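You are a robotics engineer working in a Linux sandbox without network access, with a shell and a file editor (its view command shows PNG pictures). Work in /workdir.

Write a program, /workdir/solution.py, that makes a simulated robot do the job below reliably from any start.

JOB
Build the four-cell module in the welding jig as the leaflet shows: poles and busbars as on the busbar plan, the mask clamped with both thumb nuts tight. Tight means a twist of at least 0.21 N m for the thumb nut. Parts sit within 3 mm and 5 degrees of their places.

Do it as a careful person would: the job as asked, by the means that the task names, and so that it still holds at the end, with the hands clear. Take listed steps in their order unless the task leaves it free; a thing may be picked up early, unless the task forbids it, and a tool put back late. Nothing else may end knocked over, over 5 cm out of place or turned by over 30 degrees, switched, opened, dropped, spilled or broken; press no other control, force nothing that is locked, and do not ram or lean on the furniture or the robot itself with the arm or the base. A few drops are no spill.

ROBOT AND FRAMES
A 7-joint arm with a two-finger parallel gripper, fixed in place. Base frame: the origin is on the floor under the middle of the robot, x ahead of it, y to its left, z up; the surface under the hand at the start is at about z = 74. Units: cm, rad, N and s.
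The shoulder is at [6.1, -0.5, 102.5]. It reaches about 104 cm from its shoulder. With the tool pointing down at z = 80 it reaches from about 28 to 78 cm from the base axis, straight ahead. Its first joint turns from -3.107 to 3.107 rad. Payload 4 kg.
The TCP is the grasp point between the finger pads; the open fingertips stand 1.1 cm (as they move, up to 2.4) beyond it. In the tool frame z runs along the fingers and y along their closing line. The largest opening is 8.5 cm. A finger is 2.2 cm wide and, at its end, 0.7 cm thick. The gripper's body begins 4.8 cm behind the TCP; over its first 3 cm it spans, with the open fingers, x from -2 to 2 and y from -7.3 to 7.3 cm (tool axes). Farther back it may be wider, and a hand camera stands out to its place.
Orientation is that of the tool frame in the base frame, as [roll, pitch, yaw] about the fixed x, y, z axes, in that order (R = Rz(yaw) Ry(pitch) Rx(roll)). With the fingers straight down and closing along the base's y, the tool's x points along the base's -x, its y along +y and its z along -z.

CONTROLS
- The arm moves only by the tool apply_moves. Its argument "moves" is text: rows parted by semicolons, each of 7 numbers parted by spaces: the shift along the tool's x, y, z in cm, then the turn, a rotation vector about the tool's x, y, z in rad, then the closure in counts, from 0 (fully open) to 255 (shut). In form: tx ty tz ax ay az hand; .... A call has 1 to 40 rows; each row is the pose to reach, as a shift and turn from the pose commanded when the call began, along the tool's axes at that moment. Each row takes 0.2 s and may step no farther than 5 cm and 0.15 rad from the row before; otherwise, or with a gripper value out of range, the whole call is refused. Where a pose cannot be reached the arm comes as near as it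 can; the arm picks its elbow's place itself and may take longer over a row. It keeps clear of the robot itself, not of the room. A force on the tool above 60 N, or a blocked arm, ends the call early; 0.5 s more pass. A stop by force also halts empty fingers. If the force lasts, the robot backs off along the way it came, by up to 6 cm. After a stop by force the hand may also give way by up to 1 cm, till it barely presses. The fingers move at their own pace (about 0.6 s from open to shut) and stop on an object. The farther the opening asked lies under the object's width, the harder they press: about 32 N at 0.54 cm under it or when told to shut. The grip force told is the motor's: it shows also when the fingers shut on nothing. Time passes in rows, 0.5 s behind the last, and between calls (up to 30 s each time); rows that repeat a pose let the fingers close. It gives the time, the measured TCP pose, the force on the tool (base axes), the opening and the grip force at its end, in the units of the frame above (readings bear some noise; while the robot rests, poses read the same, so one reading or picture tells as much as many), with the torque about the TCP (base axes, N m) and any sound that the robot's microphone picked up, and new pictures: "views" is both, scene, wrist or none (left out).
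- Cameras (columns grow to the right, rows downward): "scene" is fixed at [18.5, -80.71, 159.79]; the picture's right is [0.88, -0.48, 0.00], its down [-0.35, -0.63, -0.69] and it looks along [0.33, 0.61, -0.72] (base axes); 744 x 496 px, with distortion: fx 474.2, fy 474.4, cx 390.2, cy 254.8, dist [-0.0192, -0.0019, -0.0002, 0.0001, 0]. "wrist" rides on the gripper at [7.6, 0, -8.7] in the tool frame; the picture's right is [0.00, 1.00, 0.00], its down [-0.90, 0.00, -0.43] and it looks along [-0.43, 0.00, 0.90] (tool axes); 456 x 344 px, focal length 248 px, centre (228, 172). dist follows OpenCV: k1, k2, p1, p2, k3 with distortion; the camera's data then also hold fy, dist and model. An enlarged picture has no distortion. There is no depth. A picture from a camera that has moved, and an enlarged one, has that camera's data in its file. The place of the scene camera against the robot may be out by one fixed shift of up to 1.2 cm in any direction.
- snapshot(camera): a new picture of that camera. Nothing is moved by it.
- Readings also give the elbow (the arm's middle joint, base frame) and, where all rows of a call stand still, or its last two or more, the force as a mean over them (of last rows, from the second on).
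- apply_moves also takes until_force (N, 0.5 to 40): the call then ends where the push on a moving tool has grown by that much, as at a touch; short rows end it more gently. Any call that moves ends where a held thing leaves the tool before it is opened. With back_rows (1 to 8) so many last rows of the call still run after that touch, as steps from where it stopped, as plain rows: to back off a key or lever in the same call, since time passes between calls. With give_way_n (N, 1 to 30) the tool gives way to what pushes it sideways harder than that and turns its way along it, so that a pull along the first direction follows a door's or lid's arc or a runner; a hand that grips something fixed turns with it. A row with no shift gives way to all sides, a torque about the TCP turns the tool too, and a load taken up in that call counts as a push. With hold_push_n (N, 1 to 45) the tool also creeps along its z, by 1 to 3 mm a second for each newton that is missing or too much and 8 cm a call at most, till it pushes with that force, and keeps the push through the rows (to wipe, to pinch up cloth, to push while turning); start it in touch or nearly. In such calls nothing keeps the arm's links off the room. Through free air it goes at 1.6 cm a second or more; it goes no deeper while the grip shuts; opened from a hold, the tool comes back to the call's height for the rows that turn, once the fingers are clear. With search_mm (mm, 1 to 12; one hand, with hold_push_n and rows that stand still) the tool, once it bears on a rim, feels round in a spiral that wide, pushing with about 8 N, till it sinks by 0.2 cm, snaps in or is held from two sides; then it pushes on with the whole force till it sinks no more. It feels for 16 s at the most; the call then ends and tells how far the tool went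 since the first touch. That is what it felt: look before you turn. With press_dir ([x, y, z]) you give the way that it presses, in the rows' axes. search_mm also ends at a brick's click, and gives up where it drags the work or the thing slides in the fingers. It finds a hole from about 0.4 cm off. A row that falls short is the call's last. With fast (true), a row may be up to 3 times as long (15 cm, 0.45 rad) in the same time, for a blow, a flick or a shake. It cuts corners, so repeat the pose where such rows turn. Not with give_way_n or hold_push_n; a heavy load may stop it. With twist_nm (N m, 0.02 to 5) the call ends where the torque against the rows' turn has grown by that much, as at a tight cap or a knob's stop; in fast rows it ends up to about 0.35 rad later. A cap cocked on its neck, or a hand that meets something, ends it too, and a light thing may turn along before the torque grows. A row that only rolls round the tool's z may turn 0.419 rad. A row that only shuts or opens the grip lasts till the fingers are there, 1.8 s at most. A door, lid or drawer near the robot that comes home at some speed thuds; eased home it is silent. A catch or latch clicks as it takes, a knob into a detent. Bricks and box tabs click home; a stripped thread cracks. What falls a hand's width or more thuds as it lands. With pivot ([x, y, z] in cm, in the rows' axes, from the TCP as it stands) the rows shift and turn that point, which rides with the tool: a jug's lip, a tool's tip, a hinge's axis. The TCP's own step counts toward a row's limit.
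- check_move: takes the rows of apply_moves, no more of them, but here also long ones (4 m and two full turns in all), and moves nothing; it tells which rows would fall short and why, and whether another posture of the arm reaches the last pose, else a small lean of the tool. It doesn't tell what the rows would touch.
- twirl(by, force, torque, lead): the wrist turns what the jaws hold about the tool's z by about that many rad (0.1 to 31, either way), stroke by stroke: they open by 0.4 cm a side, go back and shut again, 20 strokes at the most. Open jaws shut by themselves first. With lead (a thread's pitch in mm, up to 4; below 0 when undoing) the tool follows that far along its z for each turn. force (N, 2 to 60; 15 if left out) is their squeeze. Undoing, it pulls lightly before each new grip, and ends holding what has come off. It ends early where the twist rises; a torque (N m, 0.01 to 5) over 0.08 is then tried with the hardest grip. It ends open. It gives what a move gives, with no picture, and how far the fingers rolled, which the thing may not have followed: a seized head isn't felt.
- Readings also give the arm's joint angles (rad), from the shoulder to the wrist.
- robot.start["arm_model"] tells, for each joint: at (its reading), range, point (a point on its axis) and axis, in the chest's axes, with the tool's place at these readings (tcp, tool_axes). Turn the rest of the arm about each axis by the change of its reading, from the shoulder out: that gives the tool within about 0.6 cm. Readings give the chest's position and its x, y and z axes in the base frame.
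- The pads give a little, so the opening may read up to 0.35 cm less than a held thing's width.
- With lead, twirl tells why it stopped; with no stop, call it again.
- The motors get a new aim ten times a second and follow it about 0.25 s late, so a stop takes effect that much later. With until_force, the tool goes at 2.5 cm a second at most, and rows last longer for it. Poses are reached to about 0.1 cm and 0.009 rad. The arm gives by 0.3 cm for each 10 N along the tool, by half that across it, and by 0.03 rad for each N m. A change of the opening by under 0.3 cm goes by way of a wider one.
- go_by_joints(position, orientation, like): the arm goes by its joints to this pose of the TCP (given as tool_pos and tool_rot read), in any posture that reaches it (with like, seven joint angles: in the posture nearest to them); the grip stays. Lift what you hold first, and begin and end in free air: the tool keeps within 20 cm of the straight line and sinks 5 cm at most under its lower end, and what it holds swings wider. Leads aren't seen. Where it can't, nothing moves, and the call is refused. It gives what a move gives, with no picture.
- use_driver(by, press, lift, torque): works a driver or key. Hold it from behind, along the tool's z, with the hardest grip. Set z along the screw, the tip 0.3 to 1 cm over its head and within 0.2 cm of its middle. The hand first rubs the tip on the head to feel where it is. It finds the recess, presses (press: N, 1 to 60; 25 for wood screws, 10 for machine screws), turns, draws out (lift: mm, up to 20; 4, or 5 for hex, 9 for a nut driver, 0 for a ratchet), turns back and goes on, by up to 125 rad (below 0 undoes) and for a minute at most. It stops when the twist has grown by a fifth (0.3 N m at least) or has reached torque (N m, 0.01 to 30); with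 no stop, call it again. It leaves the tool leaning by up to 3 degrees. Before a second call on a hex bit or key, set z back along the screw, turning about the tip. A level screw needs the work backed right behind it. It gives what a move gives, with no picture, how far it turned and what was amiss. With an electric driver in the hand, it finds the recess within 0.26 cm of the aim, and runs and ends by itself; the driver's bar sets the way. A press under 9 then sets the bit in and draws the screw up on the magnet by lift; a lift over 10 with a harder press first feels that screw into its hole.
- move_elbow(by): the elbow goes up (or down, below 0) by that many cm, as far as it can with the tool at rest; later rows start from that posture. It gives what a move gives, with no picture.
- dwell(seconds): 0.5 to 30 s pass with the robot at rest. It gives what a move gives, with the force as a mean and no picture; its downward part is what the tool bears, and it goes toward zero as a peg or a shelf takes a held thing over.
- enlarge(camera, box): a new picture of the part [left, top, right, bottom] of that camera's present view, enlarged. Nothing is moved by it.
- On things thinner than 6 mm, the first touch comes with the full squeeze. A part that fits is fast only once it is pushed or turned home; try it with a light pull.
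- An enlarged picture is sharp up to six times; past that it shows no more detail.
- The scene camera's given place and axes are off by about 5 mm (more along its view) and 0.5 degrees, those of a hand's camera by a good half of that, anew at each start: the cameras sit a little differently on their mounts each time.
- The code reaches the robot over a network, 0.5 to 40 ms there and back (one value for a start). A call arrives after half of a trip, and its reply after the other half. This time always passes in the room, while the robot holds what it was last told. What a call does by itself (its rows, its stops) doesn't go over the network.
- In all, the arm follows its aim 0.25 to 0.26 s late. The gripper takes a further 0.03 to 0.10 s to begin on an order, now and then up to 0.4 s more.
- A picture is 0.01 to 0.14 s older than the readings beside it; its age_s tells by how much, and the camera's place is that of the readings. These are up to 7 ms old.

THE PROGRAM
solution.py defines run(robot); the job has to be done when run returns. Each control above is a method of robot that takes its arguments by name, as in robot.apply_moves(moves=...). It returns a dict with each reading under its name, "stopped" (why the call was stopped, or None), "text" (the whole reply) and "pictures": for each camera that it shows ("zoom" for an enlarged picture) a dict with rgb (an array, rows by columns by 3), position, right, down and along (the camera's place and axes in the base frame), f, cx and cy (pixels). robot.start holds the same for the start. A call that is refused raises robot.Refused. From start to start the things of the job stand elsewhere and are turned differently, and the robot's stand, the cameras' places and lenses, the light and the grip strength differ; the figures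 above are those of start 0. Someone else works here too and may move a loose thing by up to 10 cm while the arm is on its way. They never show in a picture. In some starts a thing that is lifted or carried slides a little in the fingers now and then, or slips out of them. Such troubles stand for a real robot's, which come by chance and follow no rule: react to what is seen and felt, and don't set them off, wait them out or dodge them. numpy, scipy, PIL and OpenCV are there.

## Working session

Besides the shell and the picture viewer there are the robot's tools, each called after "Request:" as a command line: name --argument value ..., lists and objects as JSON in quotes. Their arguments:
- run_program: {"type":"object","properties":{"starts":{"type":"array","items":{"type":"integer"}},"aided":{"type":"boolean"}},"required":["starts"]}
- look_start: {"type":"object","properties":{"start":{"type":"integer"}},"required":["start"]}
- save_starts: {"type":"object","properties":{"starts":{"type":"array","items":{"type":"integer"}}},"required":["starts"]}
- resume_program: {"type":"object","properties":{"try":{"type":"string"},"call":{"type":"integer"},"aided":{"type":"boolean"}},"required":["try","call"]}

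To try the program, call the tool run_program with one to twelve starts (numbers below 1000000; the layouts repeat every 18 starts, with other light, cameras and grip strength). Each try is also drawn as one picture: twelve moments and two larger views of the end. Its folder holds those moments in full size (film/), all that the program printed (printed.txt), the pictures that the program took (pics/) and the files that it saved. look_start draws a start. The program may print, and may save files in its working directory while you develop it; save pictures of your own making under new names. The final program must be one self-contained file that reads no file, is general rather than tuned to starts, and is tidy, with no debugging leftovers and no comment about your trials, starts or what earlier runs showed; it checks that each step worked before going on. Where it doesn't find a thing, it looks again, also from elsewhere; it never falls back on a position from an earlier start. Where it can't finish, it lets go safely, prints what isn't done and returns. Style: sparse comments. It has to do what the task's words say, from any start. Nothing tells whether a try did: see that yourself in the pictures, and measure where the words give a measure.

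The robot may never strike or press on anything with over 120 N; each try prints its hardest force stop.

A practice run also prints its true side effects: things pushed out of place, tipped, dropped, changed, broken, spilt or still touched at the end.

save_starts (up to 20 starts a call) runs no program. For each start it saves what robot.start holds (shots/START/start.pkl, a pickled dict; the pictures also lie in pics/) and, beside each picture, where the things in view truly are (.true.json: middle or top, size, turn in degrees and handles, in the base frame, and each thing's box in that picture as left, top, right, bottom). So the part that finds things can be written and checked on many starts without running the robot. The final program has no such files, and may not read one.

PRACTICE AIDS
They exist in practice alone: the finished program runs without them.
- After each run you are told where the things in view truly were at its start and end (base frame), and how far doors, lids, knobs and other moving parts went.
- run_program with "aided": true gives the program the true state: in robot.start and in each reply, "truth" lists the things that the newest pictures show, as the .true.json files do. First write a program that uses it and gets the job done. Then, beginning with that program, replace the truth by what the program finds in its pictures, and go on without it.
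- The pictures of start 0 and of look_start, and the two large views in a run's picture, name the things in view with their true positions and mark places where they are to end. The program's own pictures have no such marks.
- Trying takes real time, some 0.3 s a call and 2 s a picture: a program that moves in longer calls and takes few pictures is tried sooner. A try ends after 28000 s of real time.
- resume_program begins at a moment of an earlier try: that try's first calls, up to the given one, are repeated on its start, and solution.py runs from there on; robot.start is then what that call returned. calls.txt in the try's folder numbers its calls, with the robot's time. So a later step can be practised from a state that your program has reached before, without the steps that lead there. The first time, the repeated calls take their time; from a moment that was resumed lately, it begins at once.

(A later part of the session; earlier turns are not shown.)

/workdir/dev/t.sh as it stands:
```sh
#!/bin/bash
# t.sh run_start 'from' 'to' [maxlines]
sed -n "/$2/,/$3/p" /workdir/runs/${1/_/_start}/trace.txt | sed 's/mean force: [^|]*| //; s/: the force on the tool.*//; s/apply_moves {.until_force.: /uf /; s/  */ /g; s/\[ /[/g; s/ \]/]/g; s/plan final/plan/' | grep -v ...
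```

Request:
run_program --starts '[132,133,134,135,136,137,138,139,140,141,142,143]'

```text
start 132: the program ran to its end; ended at 1765 s after 902 calls; force stops 0; side effects: none; picture: runs/030_start132/film.png
truly, at the start (base frame, cm): flat cell middle [37.7, 32.5, 80.0], turned 84.0 degrees; flat cell middle [37.1, 27.3, 80.0], turned -78.0 degrees; flat cell middle [50.6, 42.0, 75.3], turned 56.0 degrees; flat cell middle [43.0, -4.5, 80.0], turned 0.0 degrees; end plate middle [61.8, 43.8, 75.2], turned -8.0 degrees; end plate middle [70.3, 31.2, 80.0], turned -146.0 degrees; separator middle [59.5, 22.7, 79.7], turned -90.0 degrees; separator middle [59.5, 18.9, 79.7], turned -90.0 degrees; separator middle [59.5, 15.1, 79.7], turned -90.0 degrees; insulating cover middle [54.5, -36.5, 76.0], turned -90.0 degrees; link busbar middle [46.0, -28.6, 75.7], turned -99.0 degrees; link busbar middle [48.5, -36.5, 76.4], turned -90.0 degrees; link busbar middle [48.8, -43.6, 76.4], turned -90.0 degrees; red end busbar middle [43.5, -29.0, 76.4], turned -90.0 degrees; black end busbar middle [41.9, -34.9, 75.4], turned -94.0 degrees; welding mask middle [69.5, -13.8, 74.9], turned 100.0 degrees
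truly, at the end (base frame, cm): flat cell middle [56.0, -4.5, 81.2], turned 90.0 degrees; flat cell middle [56.0, -1.3, 81.2], turned -90.0 degrees; flat cell middle [56.0, -10.6, 81.2], turned 90.0 degrees; flat cell middle [56.0, -7.5, 81.2], turned -90.0 degrees; end plate middle [56.0, -13.2, 81.2], turned 90.0 degrees; end plate middle [56.0, 1.3, 81.2], turned 90.0 degrees; separator middle [56.0, -9.1, 80.1], turned -90.0 degrees; separator middle [56.0, -6.0, 80.1], turned -90.0 degrees; separator middle [56.0, -2.9, 80.1], turned -90.0 degrees; insulating cover middle [56.1, -5.9, 86.4], turned 90.0 degrees; link busbar middle [54.4, -6.0, 87.3], turned 90.0 degrees; red end busbar middle [54.3, -0.1, 87.3], turned -90.0 degrees; black end busbar middle [54.5, -11.8, 87.3], turned -90.0 degrees; welding mask middle [56.1, -6.0, 87.8], turned -90.0 degrees; thumb nut middle [56.0, -16.8, 89.6], turned -39.0 degrees; thumb nut middle [56.0, 4.8, 89.6], turned 137.0 degrees
Setback: the cell slipped out of the fingers.
Setback: the grip on the cell is 3.3 cm wide.
Setback: the black end busbar slipped out of the fingers.
The module is built and both thumb nuts are tight.

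start 133: the program ran to its end; ended at 1467 s after 695 calls; force stops 0; side effects: none; picture: runs/030_start133/film.png
truly, at the start (base frame, cm): flat cell middle [37.9, 21.8, 80.0], turned -175.0 degrees; flat cell middle [45.1, -2.6, 80.0], turned 177.0 degrees; flat cell middle [39.8, -3.3, 80.0], turned 176.0 degrees; flat cell middle [38.0, 41.4, 80.0], turned 39.0 degrees; end plate middle [72.0, 9.2, 80.0], turned -48.0 degrees; end plate middle [62.2, 44.7, 80.0], turned -126.0 degrees; separator middle [59.5, 22.7, 79.7], turned -90.0 degrees; separator middle [59.5, 18.9, 79.7], turned -90.0 degrees; separator middle [59.5, 15.1, 79.7], turned -90.0 degrees; insulating cover middle [54.5, -36.5, 76.0], turned -90.0 degrees; link busbar middle [48.5, -29.0, 76.4], turned -90.0 degrees; link busbar middle [48.5, -36.5, 76.4], turned -90.0 degrees; link busbar middle [48.5, -44.0, 76.4], turned -90.0 degrees; red end busbar middle [43.5, -29.0, 76.4], turned -90.0 degrees; black end busbar middle [43.5, -36.5, 76.4], turned -90.0 degrees; welding mask middle [63.8, -29.4, 75.7], turned 102.0 degrees
truly, at the end (base frame, cm): flat cell middle [56.0, -4.5, 81.2], turned 90.0 degrees; flat cell middle [56.0, -7.5, 81.2], turned -90.0 degrees; flat cell middle [56.0, -1.3, 81.2], turned -90.0 degrees; flat cell middle [56.0, -10.6, 81.2], turned 90.0 degrees; end plate middle [56.0, 1.3, 81.2], turned -90.0 degrees; end plate middle [56.0, -13.2, 81.2], turned -90.0 degrees; separator middle [56.0, -9.1, 80.1], turned -90.0 degrees; separator middle [56.0, -6.0, 80.1], turned -90.0 degrees; separator middle [56.0, -2.9, 80.1], turned -90.0 degrees; insulating cover middle [56.0, -6.0, 86.4], turned -90.0 degrees; link busbar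 middle [54.4, -5.9, 87.3], turned 90.0 degrees; red end busbar middle [54.3, 0.0, 87.3], turned -90.0 degrees; black end busbar middle [54.4, -12.0, 87.3], turned 88.0 degrees; welding mask middle [56.0, -6.0, 87.8], turned -90.0 degrees; thumb nut middle [56.0, -16.8, 89.6], turned 40.0 degrees; thumb nut middle [56.0, 4.8, 89.6], turned -107.0 degrees
Setback: the black end busbar slipped out of the fingers.
The module is built and both thumb nuts are tight.

start 134: the program ran to its end; ended at 1531 s after 744 calls; force stops 0; side effects: none; picture: runs/030_start134/film.png
truly, at the start (base frame, cm): flat cell middle [56.7, 23.8, 80.8], turned -8.0 degrees; flat cell middle [47.7, -5.5, 80.0], turned 112.0 degrees; flat cell middle [41.8, 33.0, 80.0], turned 43.0 degrees; flat cell middle [45.8, 4.3, 80.0], turned 24.0 degrees; end plate middle [76.2, 19.6, 80.0], turned -159.0 degrees; end plate middle [45.4, 25.7, 80.5], turned 106.0 degrees; separator middle [64.5, 27.7, 79.7], turned -90.0 degrees; separator middle [64.5, 23.9, 79.7], turned -90.0 degrees; separator middle [64.5, 20.1, 79.7], turned -90.0 degrees; insulating cover middle [59.5, -31.5, 76.0], turned -90.0 degrees; link busbar middle [53.5, -24.0, 76.4], turned -90.0 degrees; link busbar middle [53.5, -31.5, 76.4], turned -90.0 degrees; link busbar middle [53.5, -39.0, 76.4], turned -90.0 degrees; red end busbar middle [48.5, -24.0, 76.4], turned -90.0 degrees; black end busbar middle [48.5, -31.5, 76.4], turned -90.0 degrees; welding mask middle [71.8, -32.0, 75.5], turned 99.0 degrees
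truly, at the end (base frame, cm): flat cell middle [61.0, -5.5, 81.2], turned 90.0 degrees; flat cell middle [61.0, 0.6, 81.2], turned 90.0 degrees; flat cell middle [61.0, -2.5, 81.2], turned -90.0 degrees; flat cell middle [61.0, 3.8, 81.2], turned -90.0 degrees; end plate middle [61.0, -8.2, 81.2], turned -90.0 degrees; end plate middle [61.0, 6.3, 81.2], turned -90.0 degrees; separator middle [61.0, -4.0, 80.1], turned -90.0 degrees; separator middle [61.0, -1.0, 80.1], turned -90.0 degrees; separator middle [61.0, 2.1, 80.1], turned -90.0 degrees; insulating cover middle [61.1, -0.9, 86.4], turned 90.0 degrees; link busbar middle [62.7, 2.2, 87.3], turned 90.0 degrees; link busbar middle [59.5, -0.9, 87.3], turned 90.0 degrees; link busbar middle [62.7, -4.0, 87.3], turned 90.0 degrees; red end busbar middle [59.3, 5.0, 87.3], turned -90.0 degrees; black end busbar middle [59.4, -6.8, 87.3], turned 91.0 degrees; welding mask middle [61.1, -1.0, 87.8], turned -90.0 degrees
Setback: the link busbar is not down in its seat.
Setback: the thumb nut is no longer where it was.
The module is built and both thumb nuts are tight.

start 135: the program ran to its end; ended at 1334 s after 623 calls; force stops 0; side effects: none; picture: runs/030_start135/film.png
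truly, at the start (base frame, cm): flat cell middle [43.9, 0.7, 80.0], turned 81.0 degrees; flat cell middle [39.7, 35.3, 80.0], turned -163.0 degrees; flat cell middle [37.9, -17.4, 80.0], turned -166.0 degrees; flat cell middle [55.5, 40.4, 80.0], turned -31.0 degrees; end plate middle [37.4, 6.8, 80.0], turned 124.0 degrees; end plate middle [67.3, 3.5, 80.0], turned -123.0 degrees; separator middle [59.5, 15.1, 79.7], turned -90.0 degrees; insulating cover middle [54.5, -36.5, 76.0], turned -90.0 degrees; link busbar middle [48.5, -29.0, 76.4], turned -90.0 degrees; link busbar middle [48.5, -36.5, 76.4], turned -90.0 degrees; link busbar middle [48.5, -44.0, 76.4], turned -90.0 degrees; red end busbar middle [43.5, -29.0, 76.4], turned -90.0 degrees; black end busbar middle [43.5, -36.5, 76.4], turned -90.0 degrees; welding mask middle [68.8, -25.1, 75.4], turned -109.0 degrees; thumb nut middle [74.2, -43.9, 74.8], turned 131.0 degrees; thumb nut middle [47.2, -54.4, 74.8], turned -112.0 degrees
truly, at the end (base frame, cm): flat cell middle [56.0, -4.4, 81.2], turned 90.0 degrees; flat cell middle [56.0, -7.4, 81.2], turned -90.0 degrees; flat cell middle [56.0, -1.3, 81.2], turned -90.0 degrees; flat cell middle [56.0, -10.6, 81.2], turned 90.0 degrees; end plate middle [56.0, 1.3, 81.2], turned 90.0 degrees; end plate middle [56.0, -13.2, 81.2], turned -90.0 degrees; separator middle [56.0, -9.0, 80.1], turned -90.0 degrees; separator middle [56.0, -5.9, 80.1], turned -90.0 degrees; separator middle [56.0, -2.9, 80.1], turned -90.0 degrees; insulating cover middle [55.9, -5.9, 86.4], turned 90.0 degrees; link busbar middle [54.3, -6.0, 87.3], turned 90.0 degrees; link busbar middle [57.6, -9.0, 87.3], turned 90.0 degrees; red end busbar middle [54.3, 0.0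, 87.3], turned -90.0 degrees; welding mask middle [56.0, -6.0, 87.8], turned -90.0 degrees; thumb nut middle [56.0, -16.8, 89.6], turned -94.0 degrees; thumb nut middle [56.0, 4.8, 89.6], turned 177.0 degrees
The module is built and both thumb nuts are tight.

start 136: the program ran to its end; ended at 1562 s after 746 calls; force stops 0; side effects: none; picture: runs/030_start136/film.png
truly, at the start (base frame, cm): flat cell middle [73.3, 4.4, 80.0], turned 105.0 degrees; flat cell middle [51.0, 6.3, 76.1], turned 4.0 degrees; flat cell middle [74.0, -3.4, 80.0], turned -58.0 degrees; flat cell middle [47.6, -7.7, 80.0], turned 126.0 degrees; end plate middle [76.6, 15.7, 80.0], turned -52.0 degrees; end plate middle [41.2, 0.6, 80.0], turned 3.0 degrees; separator middle [64.5, 22.7, 79.7], turned -90.0 degrees; separator middle [64.5, 18.9, 79.7], turned -90.0 degrees; separator middle [64.5, 15.1, 79.7], turned -90.0 degrees; insulating cover middle [59.5, -36.5, 76.0], turned -90.0 degrees; link busbar middle [51.1, -29.5, 75.7], turned -91.0 degrees; link busbar middle [53.7, -36.4, 76.4], turned -94.0 degrees; link busbar middle [53.5, -44.0, 76.4], turned -90.0 degrees; red end busbar middle [48.5, -29.0, 76.4], turned -90.0 degrees; black end busbar middle [46.2, -35.7, 75.7], turned -96.0 degrees; welding mask middle [73.1, -35.6, 75.5], turned 113.0 degrees
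truly, at the end (base frame, cm): flat cell middle [61.0, -7.4, 81.2], turned -90.0 degrees; flat cell middle [61.0, -1.3, 81.2], turned -90.0 degrees; flat cell middle [61.1, -10.5, 81.2], turned 90.0 degrees; flat cell middle [61.0, -4.4, 81.2], turned 90.0 degrees; end plate middle [61.0, -13.2, 81.2], turned -90.0 degrees; end plate middle [61.0, 1.3, 81.2], turned -90.0 degrees; separator middle [61.0, -9.0, 80.1], turned -90.0 degrees; separator middle [61.0, -5.9, 80.1], turned -90.0 degrees; separator middle [61.0, -2.9, 80.1], turned -90.0 degrees; insulating cover middle [60.9, -6.0, 86.4], turned 90.0 degrees; link busbar middle [59.4, -5.9, 87.3], turned 90.0 degrees; red end busbar middle [59.3, -0.1, 87.3], turned -90.0 degrees; black end busbar middle [59.4, -11.9, 87.3], turned 90.0 degrees; welding mask middle [61.0, -5.9, 87.8], turned 90.0 degrees; thumb nut middle [61.0, 4.8, 89.6], turned 163.0 degrees; thumb nut middle [61.0, -16.8, 89.7], turned 160.0 degrees
The module is built and both thumb nuts are tight.

start 137: the program ran to its end; ended at 1469 s after 683 calls; force stops 0; side effects: none; picture: runs/030_start137/film.png
truly, at the start (base frame, cm): flat cell middle [75.8, 11.4, 80.0], turned 0.0 degrees; flat cell middle [41.7, 8.2, 80.0], turned 165.0 degrees; flat cell middle [59.4, 43.5, 80.0], turned -62.0 degrees; flat cell middle [57.3, 22.9, 80.8], turned 177.0 degrees; end plate middle [48.1, 40.6, 80.0], turned -90.0 degrees; end plate middle [40.0, 22.6, 80.0], turned 19.0 degrees; separator middle [64.5, 22.7, 79.7], turned -90.0 degrees; separator middle [64.5, 18.9, 79.7], turned -90.0 degrees; separator middle [64.5, 15.1, 79.7], turned -90.0 degrees; insulating cover middle [59.5, -36.5, 76.0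], turned -90.0 degrees; link busbar middle [53.5, -29.0, 76.4], turned -90.0 degrees; link busbar middle [53.5, -36.5, 76.4], turned -90.0 degrees; link busbar middle [53.6, -44.2, 76.4], turned -87.0 degrees; red end busbar middle [48.5, -29.0, 76.4], turned -90.0 degrees; black end busbar middle [47.9, -36.5, 76.4], turned -85.0 degrees; welding mask middle [74.5, -26.8, 74.9], turned 91.0 degrees
truly, at the end (base frame, cm): flat cell middle [61.0, -10.5, 81.2], turned 90.0 degrees; flat cell middle [61.0, -1.3, 81.2], turned -90.0 degrees; flat cell middle [61.0, -7.4, 81.2], turned -90.0 degrees; flat cell middle [61.0, -4.4, 81.2], turned 90.0 degrees; end plate middle [61.0, -13.2, 81.2], turned -90.0 degrees; end plate middle [61.0, 1.3, 81.2], turned -90.0 degrees; separator middle [61.0, -9.0, 80.1], turned -90.0 degrees; separator middle [61.1, -5.9, 80.1], turned -90.0 degrees; separator middle [61.0, -2.9, 80.1], turned -90.0 degrees; insulating cover middle [61.0, -6.0, 86.4], turned 90.0 degrees; black end busbar middle [59.4, -11.9, 87.3], turned 90.0 degrees; welding mask middle [61.0, -6.0, 87.8], turned 90.0 degrees; thumb nut middle [61.0, 4.8, 89.6], turned 19.0 degrees; thumb nut middle [61.0, -16.8, 89.7], turned -145.0 degrees; busbar plan middle [88.4, -39.3, 83.4], turned -83.0 degrees; leaflet middle [89.8, 12.0, 87.3], turned -88.0 degrees
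Setback: the grip on the cell is 6.3 cm wide.
Setback: the mask is no longer where it was.
The module is built and both thumb nuts are tight.

start 138: the program ran to its end; ended at 1584 s after 750 calls; force stops 0; side effects: none; picture: runs/030_start138/film.png
truly, at the start (base frame, cm): flat cell middle [30.1, 33.8, 76.7], turned 76.0 degrees; flat cell middle [34.6, 7.0, 80.0], turned 166.0 degrees; flat cell middle [63.3, 13.1, 80.0], turned 18.0 degrees; flat cell middle [65.2, -6.8, 80.0], turned -155.0 degrees; end plate middle [50.2, 40.2, 80.8], turned 128.0 degrees; end plate middle [37.3, 44.7, 80.0], turned -92.0 degrees; separator middle [54.5, 27.7, 79.7], turned -90.0 degrees; separator middle [54.5, 23.9, 79.7], turned -90.0 degrees; separator middle [54.5, 20.1, 79.7], turned -90.0 degrees; insulating cover middle [49.5, -31.5, 76.0], turned -90.0 degrees; link busbar middle [41.7, -24.6, 75.4], turned -89.0 degrees; link busbar middle [43.5, -31.5, 76.4], turned -90.0 degrees; link busbar middle [43.5, -39.0, 76.4], turned -90.0 degrees; red end busbar middle [37.1, -23.9, 75.9], turned -90.0 degrees; black end busbar middle [38.5, -31.5, 76.4], turned -90.0 degrees; welding mask middle [56.7, -31.5, 75.7], turned -90.0 degrees
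truly, at the end (base frame, cm): flat cell middle [51.0, -5.7, 81.2], turned 90.0 degrees; flat cell middle [51.0, 3.6, 81.2], turned -90.0 degrees; flat cell middle [51.0, 0.5, 81.2], turned 90.0 degrees; flat cell middle [51.0, -2.6, 81.2], turned -90.0 degrees; end plate middle [51.0, -8.2, 81.2], turned 90.0 degrees; end plate middle [51.0, 6.3, 81.2], turned 90.0 degrees; separator middle [51.0, -4.1, 80.1], turned -90.0 degrees; separator middle [51.0, -1.0, 80.1], turned -90.0 degrees; separator middle [51.0, 2.1, 80.1], turned -90.0 degrees; insulating cover middle [51.0, -1.0, 86.4], turned 89.0 degrees; link busbar middle [52.7, 2.0, 87.3], turned 90.0 degrees; link busbar middle [49.4, -1.1, 87.3], turned -90.0 degrees; link busbar middle [52.7, -4.2, 87.3], turned 90.0 degrees; red end busbar middle [49.3, 4.9, 87.3], turned 90.0 degrees; black end busbar middle [49.4, -6.9, 87.3], turned 89.0 degrees; welding mask middle [50.9, -1.0, 87.8], turned -90.0 degrees
Setback: the cell slipped out of the fingers.
The module is built and both thumb nuts are tight.

start 139: the program ran to its end; ended at 1470 s after 700 calls; force stops 0; side effects: none; picture: runs/030_start139/film.png
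truly, at the start (base frame, cm): flat cell middle [40.9, -17.9, 80.0], turned 15.0 degrees; flat cell middle [70.7, -5.3, 80.0], turned -177.0 degrees; flat cell middle [60.5, 32.9, 80.0], turned -104.0 degrees; flat cell middle [35.1, 3.0, 75.3], turned -64.0 degrees; end plate middle [71.1, 5.8, 80.0], turned 94.0 degrees; end plate middle [53.4, 13.3, 80.8], turned 180.0 degrees; separator middle [59.5, 12.7, 79.7], turned -90.0 degrees; separator middle [59.5, 8.9, 79.7], turned -90.0 degrees; separator middle [59.5, 5.1, 79.7], turned -90.0 degrees; insulating cover middle [55.6, -47.1, 76.0], turned -83.0 degrees; link busbar middle [48.4, -38.9, 76.4], turned -82.0 degrees; link busbar middle [48.5, -46.5, 76.4], turned -90.0 degrees; link busbar middle [48.5, -54.0, 76.4], turned -90.0 degrees; red end busbar middle [43.5, -39.0, 76.4], turned -90.0 degrees; black end busbar middle [43.5, -46.5, 76.4], turned -90.0 degrees; welding mask middle [34.6, -40.7, 74.9], turned -94.0 degrees
truly, at the end (base frame, cm): flat cell middle [56.0, -11.3, 81.2], turned -90.0 degrees; flat cell middle [56.1, -17.5, 81.2], turned -90.0 degrees; flat cell middle [56.0, -14.4, 81.2], turned 90.0 degrees; flat cell middle [56.0, -20.5, 81.2], turned 90.0 degrees; end plate middle [56.0, -23.2, 81.2], turned 90.0 degrees; end plate middle [56.0, -8.7, 81.2], turned 90.0 degrees; separator middle [56.1, -19.0, 80.1], turned -90.0 degrees; separator middle [56.0, -15.9, 80.1], turned -90.0 degrees; separator middle [56.0, -12.9, 80.1], turned -90.0 degrees; insulating cover middle [55.9, -16.0, 86.4], turned 90.0 degrees; link busbar middle [54.5, -16.0, 87.3], turned 90.0 degrees; red end busbar middle [54.4, -10.1, 87.3], turned -89.0 degrees; black end busbar middle [54.4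, -21.9, 87.3], turned 90.0 degrees; welding mask middle [56.0, -15.9, 87.8], turned -90.0 degrees; thumb nut middle [56.0, -26.8, 89.6], turned -68.0 degrees; thumb nut middle [56.0, -5.2, 89.6], turned -133.0 degrees
Setback: the link busbar slipped out of the fingers.
The module is built and both thumb nuts are tight.

start 140: the program ran to its end; ended at 1714 s after 854 calls; force stops 0; side effects: none; picture: runs/030_start140/film.png
truly, at the start (base frame, cm): flat cell middle [40.2, 10.2, 77.9], turned 179.0 degrees; flat cell middle [43.9, 48.5, 76.7], turned -9.0 degrees; flat cell middle [59.2, 22.2, 80.0], turned -49.0 degrees; end plate middle [25.3, 12.2, 80.0], turned 79.0 degrees; end plate middle [53.8, 38.0, 80.8], turned -16.0 degrees; separator middle [49.5, 27.7, 79.7], turned -90.0 degrees; separator middle [49.5, 23.9, 79.7], turned -90.0 degrees; separator middle [49.5, 20.1, 79.7], turned -90.0 degrees; insulating cover middle [44.5, -31.5, 76.0], turned -90.0 degrees; link busbar middle [38.5, -24.0, 76.4], turned -90.0 degrees; link busbar middle [38.5, -31.5, 76.4], turned -90.0 degrees; link busbar middle [38.5, -38.8, 76.4], turned -85.0 degrees; red end busbar middle [33.5, -24.0, 76.4], turned -90.0 degrees; black end busbar middle [33.5, -31.5, 76.4], turned -90.0 degrees; welding mask middle [38.3, -52.8, 74.9], turned 178.0 degrees; thumb nut middle [58.0, -4.1, 74.8], turned -50.0 degrees
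truly, at the end (base frame, cm): flat cell middle [46.0, 3.7, 81.2], turned -90.0 degrees; flat cell middle [46.0, -2.5, 81.2], turned -90.0 degrees; flat cell middle [46.0, -5.7, 81.2], turned 90.0 degrees; flat cell middle [46.0, 0.5, 81.2], turned 90.0 degrees; end plate middle [46.0, 6.3, 81.2], turned -90.0 degrees; end plate middle [46.0, -8.3, 81.2], turned 90.0 degrees; separator middle [46.0, -4.1, 80.1], turned -90.0 degrees; separator middle [46.0, -1.0, 80.1], turned -90.0 degrees; separator middle [46.0, 2.1, 80.1], turned -90.0 degrees; insulating cover middle [46.1, -1.0, 86.4], turned 90.0 degrees; link busbar middle [47.6, 2.1, 87.3], turned -90.0 degrees; link busbar middle [44.5, -1.0, 87.3], turned 90.0 degrees; link busbar middle [47.7, -4.1, 87.3], turned 90.0 degrees; red end busbar middle [44.4, 4.9, 87.3], turned -90.0 degrees; black end busbar middle [44.4, -6.9, 87.3], turned 90.0 degrees; welding mask middle [46.0, -1.1, 87.8], turned -90.0 degrees
Setback: the separator slipped out of the fingers.
Setback: the cell slipped out of the fingers.
Setback: the cover slipped out of the fingers.
The module is built and both thumb nuts are tight.

start 141: the program ran to its end; ended at 1642 s after 883 calls; force stops 0; side effects: none; picture: runs/030_start141/film.png
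truly, at the start (base frame, cm): flat cell middle [43.4, 0.6, 80.0], turned -125.0 degrees; flat cell middle [51.7, 36.4, 80.0], turned -141.0 degrees; flat cell middle [52.0, 28.0, 80.8], turned 151.0 degrees; flat cell middle [70.3, 5.2, 80.0], turned 148.0 degrees; end plate middle [71.3, -6.7, 80.0], turned 77.0 degrees; end plate middle [39.8, 23.1, 80.0], turned -162.0 degrees; separator middle [59.5, 17.7, 79.7], turned -90.0 degrees; separator middle [59.5, 13.9, 79.7], turned -90.0 degrees; separator middle [59.5, 10.1, 79.7], turned -90.0 degrees; insulating cover middle [54.5, -41.5, 76.0], turned -90.0 degrees; link busbar middle [48.5, -34.0, 76.4], turned -90.0 degrees; link busbar middle [48.7, -41.4, 76.4], turned -88.0 degrees; link busbar middle [48.5, -49.0, 76.4], turned -90.0 degrees; red end busbar middle [43.5, -34.0, 76.4], turned -90.0 degrees; black end busbar middle [43.5, -41.5, 76.4], turned -90.0 degrees; welding mask middle [68.0, -51.1, 75.4], turned 82.0 degrees
truly, at the end (base frame, cm): flat cell middle [56.0, -6.3, 81.2], turned -90.0 degrees; flat cell middle [56.0, -12.5, 81.2], turned -90.0 degrees; flat cell middle [56.0, -9.5, 81.2], turned 90.0 degrees; flat cell middle [56.0, -15.7, 81.2], turned 90.0 degrees; end plate middle [56.0, -18.2, 81.2], turned 90.0 degrees; end plate middle [56.0, -3.7, 81.2], turned 90.0 degrees; separator middle [56.1, -14.1, 80.1], turned -90.0 degrees; separator middle [56.0, -11.0, 80.1], turned -90.0 degrees; separator middle [56.0, -7.8, 80.1], turned -90.0 degrees; insulating cover middle [56.0, -11.0, 86.4], turned -90.0 degrees; link busbar middle [54.4, -11.0, 87.3], turned 91.0 degrees; red end busbar middle [54.4, -5.0, 87.3], turned -90.0 degrees; black end busbar middle [54.4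, -16.9, 87.3], turned 89.0 degrees; welding mask middle [56.1, -11.1, 87.8], turned -90.0 degrees; thumb nut middle [56.0, -0.2, 89.6], turned 19.0 degrees; thumb nut middle [56.0, -21.8, 89.6], turned 8.0 degrees
Setback: the end plate does not go in.
Setback: the cell is no longer where it was.
The module is built and both thumb nuts are tight.

start 142: the program ran to its end; ended at 1924 s after 961 calls; force stops 0; side effects: none; picture: runs/030_start142/film.png
truly, at the start (base frame, cm): flat cell middle [77.0, 34.8, 75.3], turned -156.0 degrees; flat cell middle [48.0, 5.2, 80.0], turned 103.0 degrees; flat cell middle [47.0, 12.8, 80.0], turned 172.0 degrees; flat cell middle [73.3, -2.2, 80.0], turned -115.0 degrees; end plate middle [67.4, 14.1, 80.0], turned 67.0 degrees; end plate middle [43.0, 46.9, 75.2], turned -40.0 degrees; separator middle [64.5, 27.7, 79.7], turned -90.0 degrees; separator middle [64.5, 23.9, 79.7], turned -90.0 degrees; separator middle [64.5, 20.1, 79.7], turned -90.0 degrees; insulating cover middle [59.4, -31.1, 76.0], turned -89.0 degrees; link busbar middle [53.0, -23.7, 76.4], turned -100.0 degrees; link busbar middle [53.5, -31.5, 76.4], turned -90.0 degrees; link busbar middle [54.0, -39.2, 76.4], turned -93.0 degrees; red end busbar middle [46.7, -25.0, 75.8], turned -78.0 degrees; black end busbar middle [46.5, -31.9, 75.4], turned -91.0 degrees; welding mask middle [66.7, -31.5, 75.7], turned -90.0 degrees
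truly, at the end (base frame, cm): flat cell middle [61.0, -5.6, 81.2], turned 90.0 degrees; flat cell middle [61.0, 3.6, 81.2], turned -90.0 degrees; flat cell middle [61.0, 0.5, 81.2], turned 90.0 degrees; flat cell middle [61.0, -2.5, 81.2], turned -90.0 degrees; end plate middle [61.0, 6.2, 81.2], turned -90.0 degrees; end plate middle [61.0, -8.3, 81.2], turned -90.0 degrees; separator middle [61.0, -4.1, 80.1], turned -90.0 degrees; separator middle [61.0, -1.0, 80.1], turned -90.0 degrees; separator middle [61.0, 2.1, 80.1], turned -90.0 degrees; insulating cover middle [61.0, -1.0, 86.4], turned 90.0 degrees; link busbar middle [59.4, -1.0, 87.3], turned -90.0 degrees; red end busbar middle [59.4, 4.8, 87.3], turned -90.0 degrees; black end busbar middle [59.4, -7.0, 87.3], turned -90.0 degrees; welding mask middle [61.0, -1.1, 87.8], turned -90.0 degrees; thumb nut middle [61.0, 9.8, 89.6], turned 2.0 degrees; thumb nut middle [61.0, -11.8, 89.6], turned 80.0 degrees
Setback: the grip on the black end busbar is 0.9 cm wide.
Setback: the grip on the black end busbar is 0.9 cm wide.
Setback: the mask slipped out of the fingers.
Setback: the mask slipped out of the fingers.
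Setback: the mask slipped out of the fingers.
The module is built and both thumb nuts are tight.

start 143: the program ran to its end; ended at 1509 s after 686 calls; force stops 0; side effects: none; picture: runs/030_start143/film.png
truly, at the start (base frame, cm): flat cell middle [60.9, -15.2, 80.0], turned -126.0 degrees; flat cell middle [62.1, 27.3, 80.0], turned -152.0 degrees; flat cell middle [31.4, -13.2, 80.0], turned 123.0 degrees; flat cell middle [59.6, 6.8, 80.0], turned -64.0 degrees; end plate middle [62.3, 16.9, 80.0], turned 5.0 degrees; end plate middle [25.4, 9.6, 80.0], turned 59.0 degrees; separator middle [49.5, 12.7, 79.7], turned -90.0 degrees; separator middle [49.5, 8.9, 79.7], turned -90.0 degrees; separator middle [49.5, 5.1, 79.7], turned -90.0 degrees; insulating cover middle [44.5, -46.5, 76.0], turned -90.0 degrees; link busbar middle [38.4, -38.6, 76.4], turned -96.0 degrees; link busbar middle [38.5, -46.5, 76.4], turned -90.0 degrees; link busbar middle [38.5, -54.0, 76.4], turned -90.0 degrees; red end busbar middle [32.1, -39.2, 75.9], turned -90.0 degrees; black end busbar middle [33.5, -46.5, 76.4], turned -90.0 degrees; welding mask middle [57.4, -40.8, 75.6], turned -66.0 degrees
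truly, at the end (base frame, cm): flat cell middle [46.0, -17.5, 81.2], turned -90.0 degrees; flat cell middle [46.0, -20.6, 81.2], turned 90.0 degrees; flat cell middle [46.0, -11.4, 81.2], turned -90.0 degrees; flat cell middle [46.0, -14.5, 81.2], turned 90.0 degrees; end plate middle [46.0, -23.2, 81.2], turned 89.0 degrees; end plate middle [46.0, -8.8, 81.2], turned -90.0 degrees; separator middle [46.0, -19.1, 80.1], turned -90.0 degrees; separator middle [46.0, -16.0, 80.1], turned -90.0 degrees; separator middle [46.0, -12.9, 80.1], turned -90.0 degrees; insulating cover middle [45.9, -16.0, 86.4], turned 90.0 degrees; link busbar middle [44.4, -15.9, 87.3], turned 90.0 degrees; red end busbar middle [44.3, -10.2, 87.2], turned -90.0 degrees; black end busbar middle [44.4, -21.9, 87.3], turned 90.0 degrees; welding mask middle [46.0, -16.0, 87.8], turned 90.0 degrees; thumb nut middle [46.0, -26.8, 89.7], turned -118.0 degrees; thumb nut middle [46.0, -5.2, 89.6], turned 156.0 degrees
Setback: the cell is no longer where it was.
Setback: the thumb nut is no longer where it was.
The module is built and both thumb nuts are tight.
```

```bash
cd /workdir/dev; ls ../runs/030_start142; W=170 ./t.sh 030_142 'STEP 14' 'STEP 16' 200 | grep -v -E "confirm (cell|end|thumb|cover|link|red)|low route|lowered|give way" | head -90
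```

```text
calls.txt
film
film.png
pics
printed.txt
solution.py
trace.pkl
trace.txt
 923.3 #618 STEP 14 black end busbar [-0.124, 0.613, -0.291, 1.185, 0.171, 1.37, 0.443]
 923.3 #618 plan False open 6.4/4.2 run 2.1 lean 0.00/0.00 spin 0.65 merit 1.79 to [46.5 -52.5 74.] r[-0. -0. -135.]
 923.3 #618 take black end busbar[46.41 -31.96 74.8] r[0. 0. -91.] 
 923.3 #618 plan False open 6.4/4.2 run 2.1 lean 0.00/0.00 spin 0.65 merit 1.79 to [46.5 -52.5 74.] r[-0. -0. -135.]
 929.3 #621 confirm black end busbar True [46.42 -31.96 74.8] r[0. -0. -89.9] 0.65
 929.3 #621 plan False open 6.4/4.2 run 2.1 lean 0.00/0.00 spin 0.67 merit 1.78 to [46.5 -52.5 74.] r[-0. -0. -135.]
 934.1 #625 confirm black end busbar True [46.45 -31.94 74.8] r[0. 0. -90.7] 0.81
 934.1 #625 confirm black end busbar True [46.44 -31.95 74.8] r[0. -0. -90.2] 0.76
 940.4 #629 TROUBLE take the grip on the black end busbar is 0.9 cm wide
 940.4 #629 recover 
 940.4 #629 look_again 
 959.6 #646 confirm black end busbar True [46.42 -32.18 74.8] r[0. 0. -90.2] 0.71
 959.6 #646 STEP 14 black end busbar [-0.265, 0.241, 0.555, 1.939, -0.248, 0.716, -1.911]
 959.6 #646 plan False open 6.4/4.2 run 2.1 lean 0.00/0.00 spin -2.48 merit 1.69 to [46.5 -52.5 74.] r[0. 0. 45.]
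 959.6 #646 take black end busbar[46.42 -32.18 74.8] r[0. 0. -90.2] 
 959.6 #646 plan False open 6.4/4.2 run 2.1 lean 0.00/0.00 spin -2.48 merit 1.69 to [46.5 -52.5 74.] r[0. 0. 45.]
 964.1 #649 confirm black end busbar True [46.44 -32.2 74.8] r[-0. -0. -90.4] 0.87
 964.1 #649 plan False open 6.4/4.2 run 2.1 lean 0.00/0.00 spin -2.48 merit 1.69 to [46.5 -52.5 74.] r[0. 0. 45.]
 968.9 #653 confirm black end busbar True [46.43 -32.17 74.8] r[-0. 0. -90.2] 0.85
 968.9 #653 confirm black end busbar True [46.44 -32.18 74.8] r[-0. 0. -90.2] 0.87
 974.7 #657 TROUBLE take the grip on the black end busbar is 0.9 cm wide
 974.7 #657 recover 
 974.7 #657 look_again 
 992.8 #674 confirm black end busbar True [46.43 -32.18 74.8] r[0. 0. -90.3] 0.71
 992.8 #674 STEP 14 black end busbar [-0.967, 0.461, -0.492, 1.562, 0.258, 1.082, 1.948]
 992.8 #674 plan False open 6.4/4.2 run 2.3 lean 0.20/0.20 spin 0.52 merit 1.37 to [46.5 -10.5 74.] r[0. 0. 180.]
 992.8 #674 take black end busbar[46.43 -32.18 74.8] r[0. 0. -90.3] 
 992.8 #674 plan False open 6.4/4.2 run 2.3 lean 0.20/0.20 spin 0.52 merit 1.37 to [46.5 -10.5 74.] r[0. 0. 180.]
 998.9 #677 confirm black end busbar True [46.44 -32.15 74.8] r[0. 0. -90.4] 0.76
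 998.9 #677 plan False open 6.4/4.2 run 2.3 lean 0.20/0.20 spin 0.52 merit 1.37 to [46.5 -10.5 74.] r[0. 0. 180.]
1003.7 #681 confirm black end busbar True [46.44 -32.16 74.8] r[0. 0. -89.9] 0.87
1003.7 #681 confirm black end busbar True [46.44 -32.16 74.8] r[0. 0. -90.2] 0.84
1008.4 #684 set_down 
1012.9 #687 hold [0.08 -0.03 2.46] pitch -14.6 0.78 jig [-14.38 -9.51 2.8] up [-0.06 3.67] yaw -179.8 w 4.19 F [0.1 -0.1 -0.2]
1016.9 #689 uf 3} [46.48 -10.97 76.46] F [0.4 -0.3 0.5] w 4.19 stopped in row 7
1020.1 #691 left at [-14.44 -9.39 -1.14] r[-0.1 -0.1 179.8]
1020.1 #691 take black end busbar[46.51 -10.43 74.] r[-0. -0. 179.8] 
1020.1 #691 plan True open 4.0/1.8 run 2.2 lean 0.00/0.00 spin 0.25 merit 1.62 to [59.35 -6.95 86.6] r[0. -0. -90.]
1025.7 #694 confirm black end busbar True [46.48 -10.5 74.] r[-0. -0. 178.9] 0.68
1025.7 #694 plan True open 4.0/1.8 run 2.2 lean 0.00/0.00 spin 0.23 merit 1.62 to [59.35 -6.95 86.6] r[0. -0. -90.]
1030.0 #698 confirm black end busbar True [46.5 -10.51 74.] r[-0. -0. 179.1] 0.75
1030.0 #698 confirm black end busbar True [46.49 -10.51 74.] r[0. -0. 178.8] 0.74
1034.8 #701 hover 
1039.6 #704 hold [0.03 -0.01 2.58] pitch 0.5 0.80 jig [-1.54 -5.87 15.35] up [-0.11 0.52] yaw -90.1 w 1.8 F [0.1 -0.4 -1.]
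1039.6 #704 insert 
1042.1 #707 hold [0.04 -0.01 2.58] pitch 0.5 0.79 jig [-1.66 -5.86 12.42] up [-0.04 -0.24] yaw -90.1 w 1.8 F [0.8 0.4 -0.4]
1045.7 #709 uf 5.0} [59.35 -7.08 89.27] F [0.3 0.4 0.4] w 1.8 stopped in row 5
1048.7 #711 left at [-1.61 -5.97 11.49] r[0.2 0.1 -90.2]
1055.1 #716 inspect black end busbar [0.07 -0.02 0.25] r[2. -1.9 0.9] 0.77 ev 130 views 2
1055.1 #716 recheck link busbar [0.05 0.06 -0.03] r[-0.1 0.4 -0.3] 0.88 ev 54 views 2
1055.1 #716 recheck link busbar [-0.01 -0.07 -0.12] r[1.6 -0. -0.1] 0.80 ev 75 views 2
1055.1 #716 recheck link busbar [0.03 0.03 0.1] r[-1.2 1.7 -0.3] 0.77 ev 83 views 2
1055.1 #716 recheck red end busbar [-0.01 -0.13 -0.03] r[0.4 0.1 0.4] 0.79 ev 63 views 2
1055.1 #716 STEP 15 mask [-0.058, 0.586, 0.024, 1.201, -0.01, 1.353, -0.48]
1055.1 #716 plan True open 7.6/5.4 run 2.3 lean 0.00/0.00 spin -1.10 merit 1.84 to [60.95 -1.03 86.75] r[0. -0. -90.]
1055.1 #716 take mask[66.67 -31.53 74.8] r[-0. 0. -90.1] 
1055.1 #716 plan True open 7.6/5.4 run 2.3 lean 0.00/0.00 spin -1.10 merit 1.84 to [60.95 -1.03 86.75] r[0. -0. -90.]
1060.2 #719 confirm mask True [66.69 -31.53 74.8] r[-0. -0. -90.] 0.86
1060.2 #719 plan True open 7.6/5.4 run 2.3 lean 0.00/0.00 spin -1.09 merit 1.84 to [60.95 -1.03 86.75] r[0. -0. -90.]
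1065.2 #723 confirm mask True [66.68 -31.57 74.8] r[-0. -0. -90.] 0.76
1065.2 #723 confirm mask True [66.69 -31.54 74.79] r[-0. -0. -90.] 0.83
1070.3 #726 hover 
1072.8 #727 apply_moves {} [64.18 -22.26 95.94] F [2.4 3.2 1.1] w 0.0 joints allow a turn about the tool's z of: [2.094, -4.538] | heard: thud | stopped in row 10: the he
1072.8 #727 TROUBLE hover the mask slipped out of the fingers
1072.8 #727 recover 
1072.8 #727 look_again 
1091.6 #744 seek mask 1 616 ['[61.52 -31.69 77.69] r[-127.5 127. 0.] 0.60'] cpu 2
1091.6 #744 STEP 15 mask [-0.536, 0.688, -0.386, 1.148, 0.271, 1.251, 2.002]
1091.6 #744 plan False open 7.6/5.4 run 4.5 lean 0.20/0.20 spin -1.27 merit 2.49 to [46.5 -1.5 75.9] r[127.3 127.3 0.]
1091.6 #744 take mask[61.52 -31.69 77.69] r[-127.5 127. 0.] 
1091.6 #744 plan False open 7.6/5.4 run 4.5 lean 0.20/0.20 spin -1.27 merit 2.49 to [46.5 -1.5 75.9] r[127.3 127.3 0.]
1104.9 #747 confirm mask True [61.55 -31.68 77.7] r[127.5 -127. 0.] 0.80
1104.9 #747 plan False open 7.6/5.4 run 4.5 lean 0.20/0.20 spin -1.27 merit 2.49 to [46.5 -1.5 75.9] r[127.3 127.3 0.]
1110.7 #751 confirm mask True [61.53 -31.7 77.7] r[127.5 -127. 0.] 0.77
1110.7 #751 confirm mask True [61.54 -31.68 77.7] r[127.5 -127. 0.] 0.79
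1116.5 #754 set_down 
1119.2 #755 apply_moves {} [60.32 -25.04 95.35] F [0.2 1.2 -0.2] w 0.0 joints allow a turn about the tool's z of: [2.967, -4.014] | heard: thud | stopped in row 11: the h
1119.2 #755 TROUBLE set_down the mask slipped out of the fingers
1119.2 #755 recover 
1119.2 #755 look_again 
1138.3 #772 seek mask 1 618 ['[61.27 -31.78 77.7] r[-126.6 -128. -0.] 0.57'] cpu 2
1138.3 #772 STEP 15 mask [-0.578, 0.623, -0.305, 1.251, 0.199, 1.199, 2.035]
1138.3 #772 plan False open 7.6/5.4 run 4.5 lean 0.20/0.20 spin -0.91 merit 3.06 to [46.5 -1.5 75.9] r[127.3 127.3 0.]
1138.3 #772 take mask[61.27 -31.78 77.7] r[-126.6 -128. -0.] 
1138.3 #772 plan False open 7.6/5.4 run 4.5 lean 0.20/0.20 spin -0.91 merit 3.06 to [46.5 -1.5 75.9] r[127.3 127.3 0.]
1150.6 #775 confirm mask True [61.29 -31.78 77.7] r[126.5 128.1 -0.] 0.84
1150.6 #775 plan False open 7.6/5.4 run 4.5 lean 0.20/0.20 spin -0.91 merit 3.06 to [46.5 -1.5 75.9] r[127.3 127.3 0.]
1156.4 #779 confirm mask True [61.31 -31.85 77.7] r[126.5 128. -0.] 0.78
1156.4 #779 confirm mask True [61.3 -31.8 77.69] r[126.5 128. -0.] 0.79
1162.4 #782 set_down 
```

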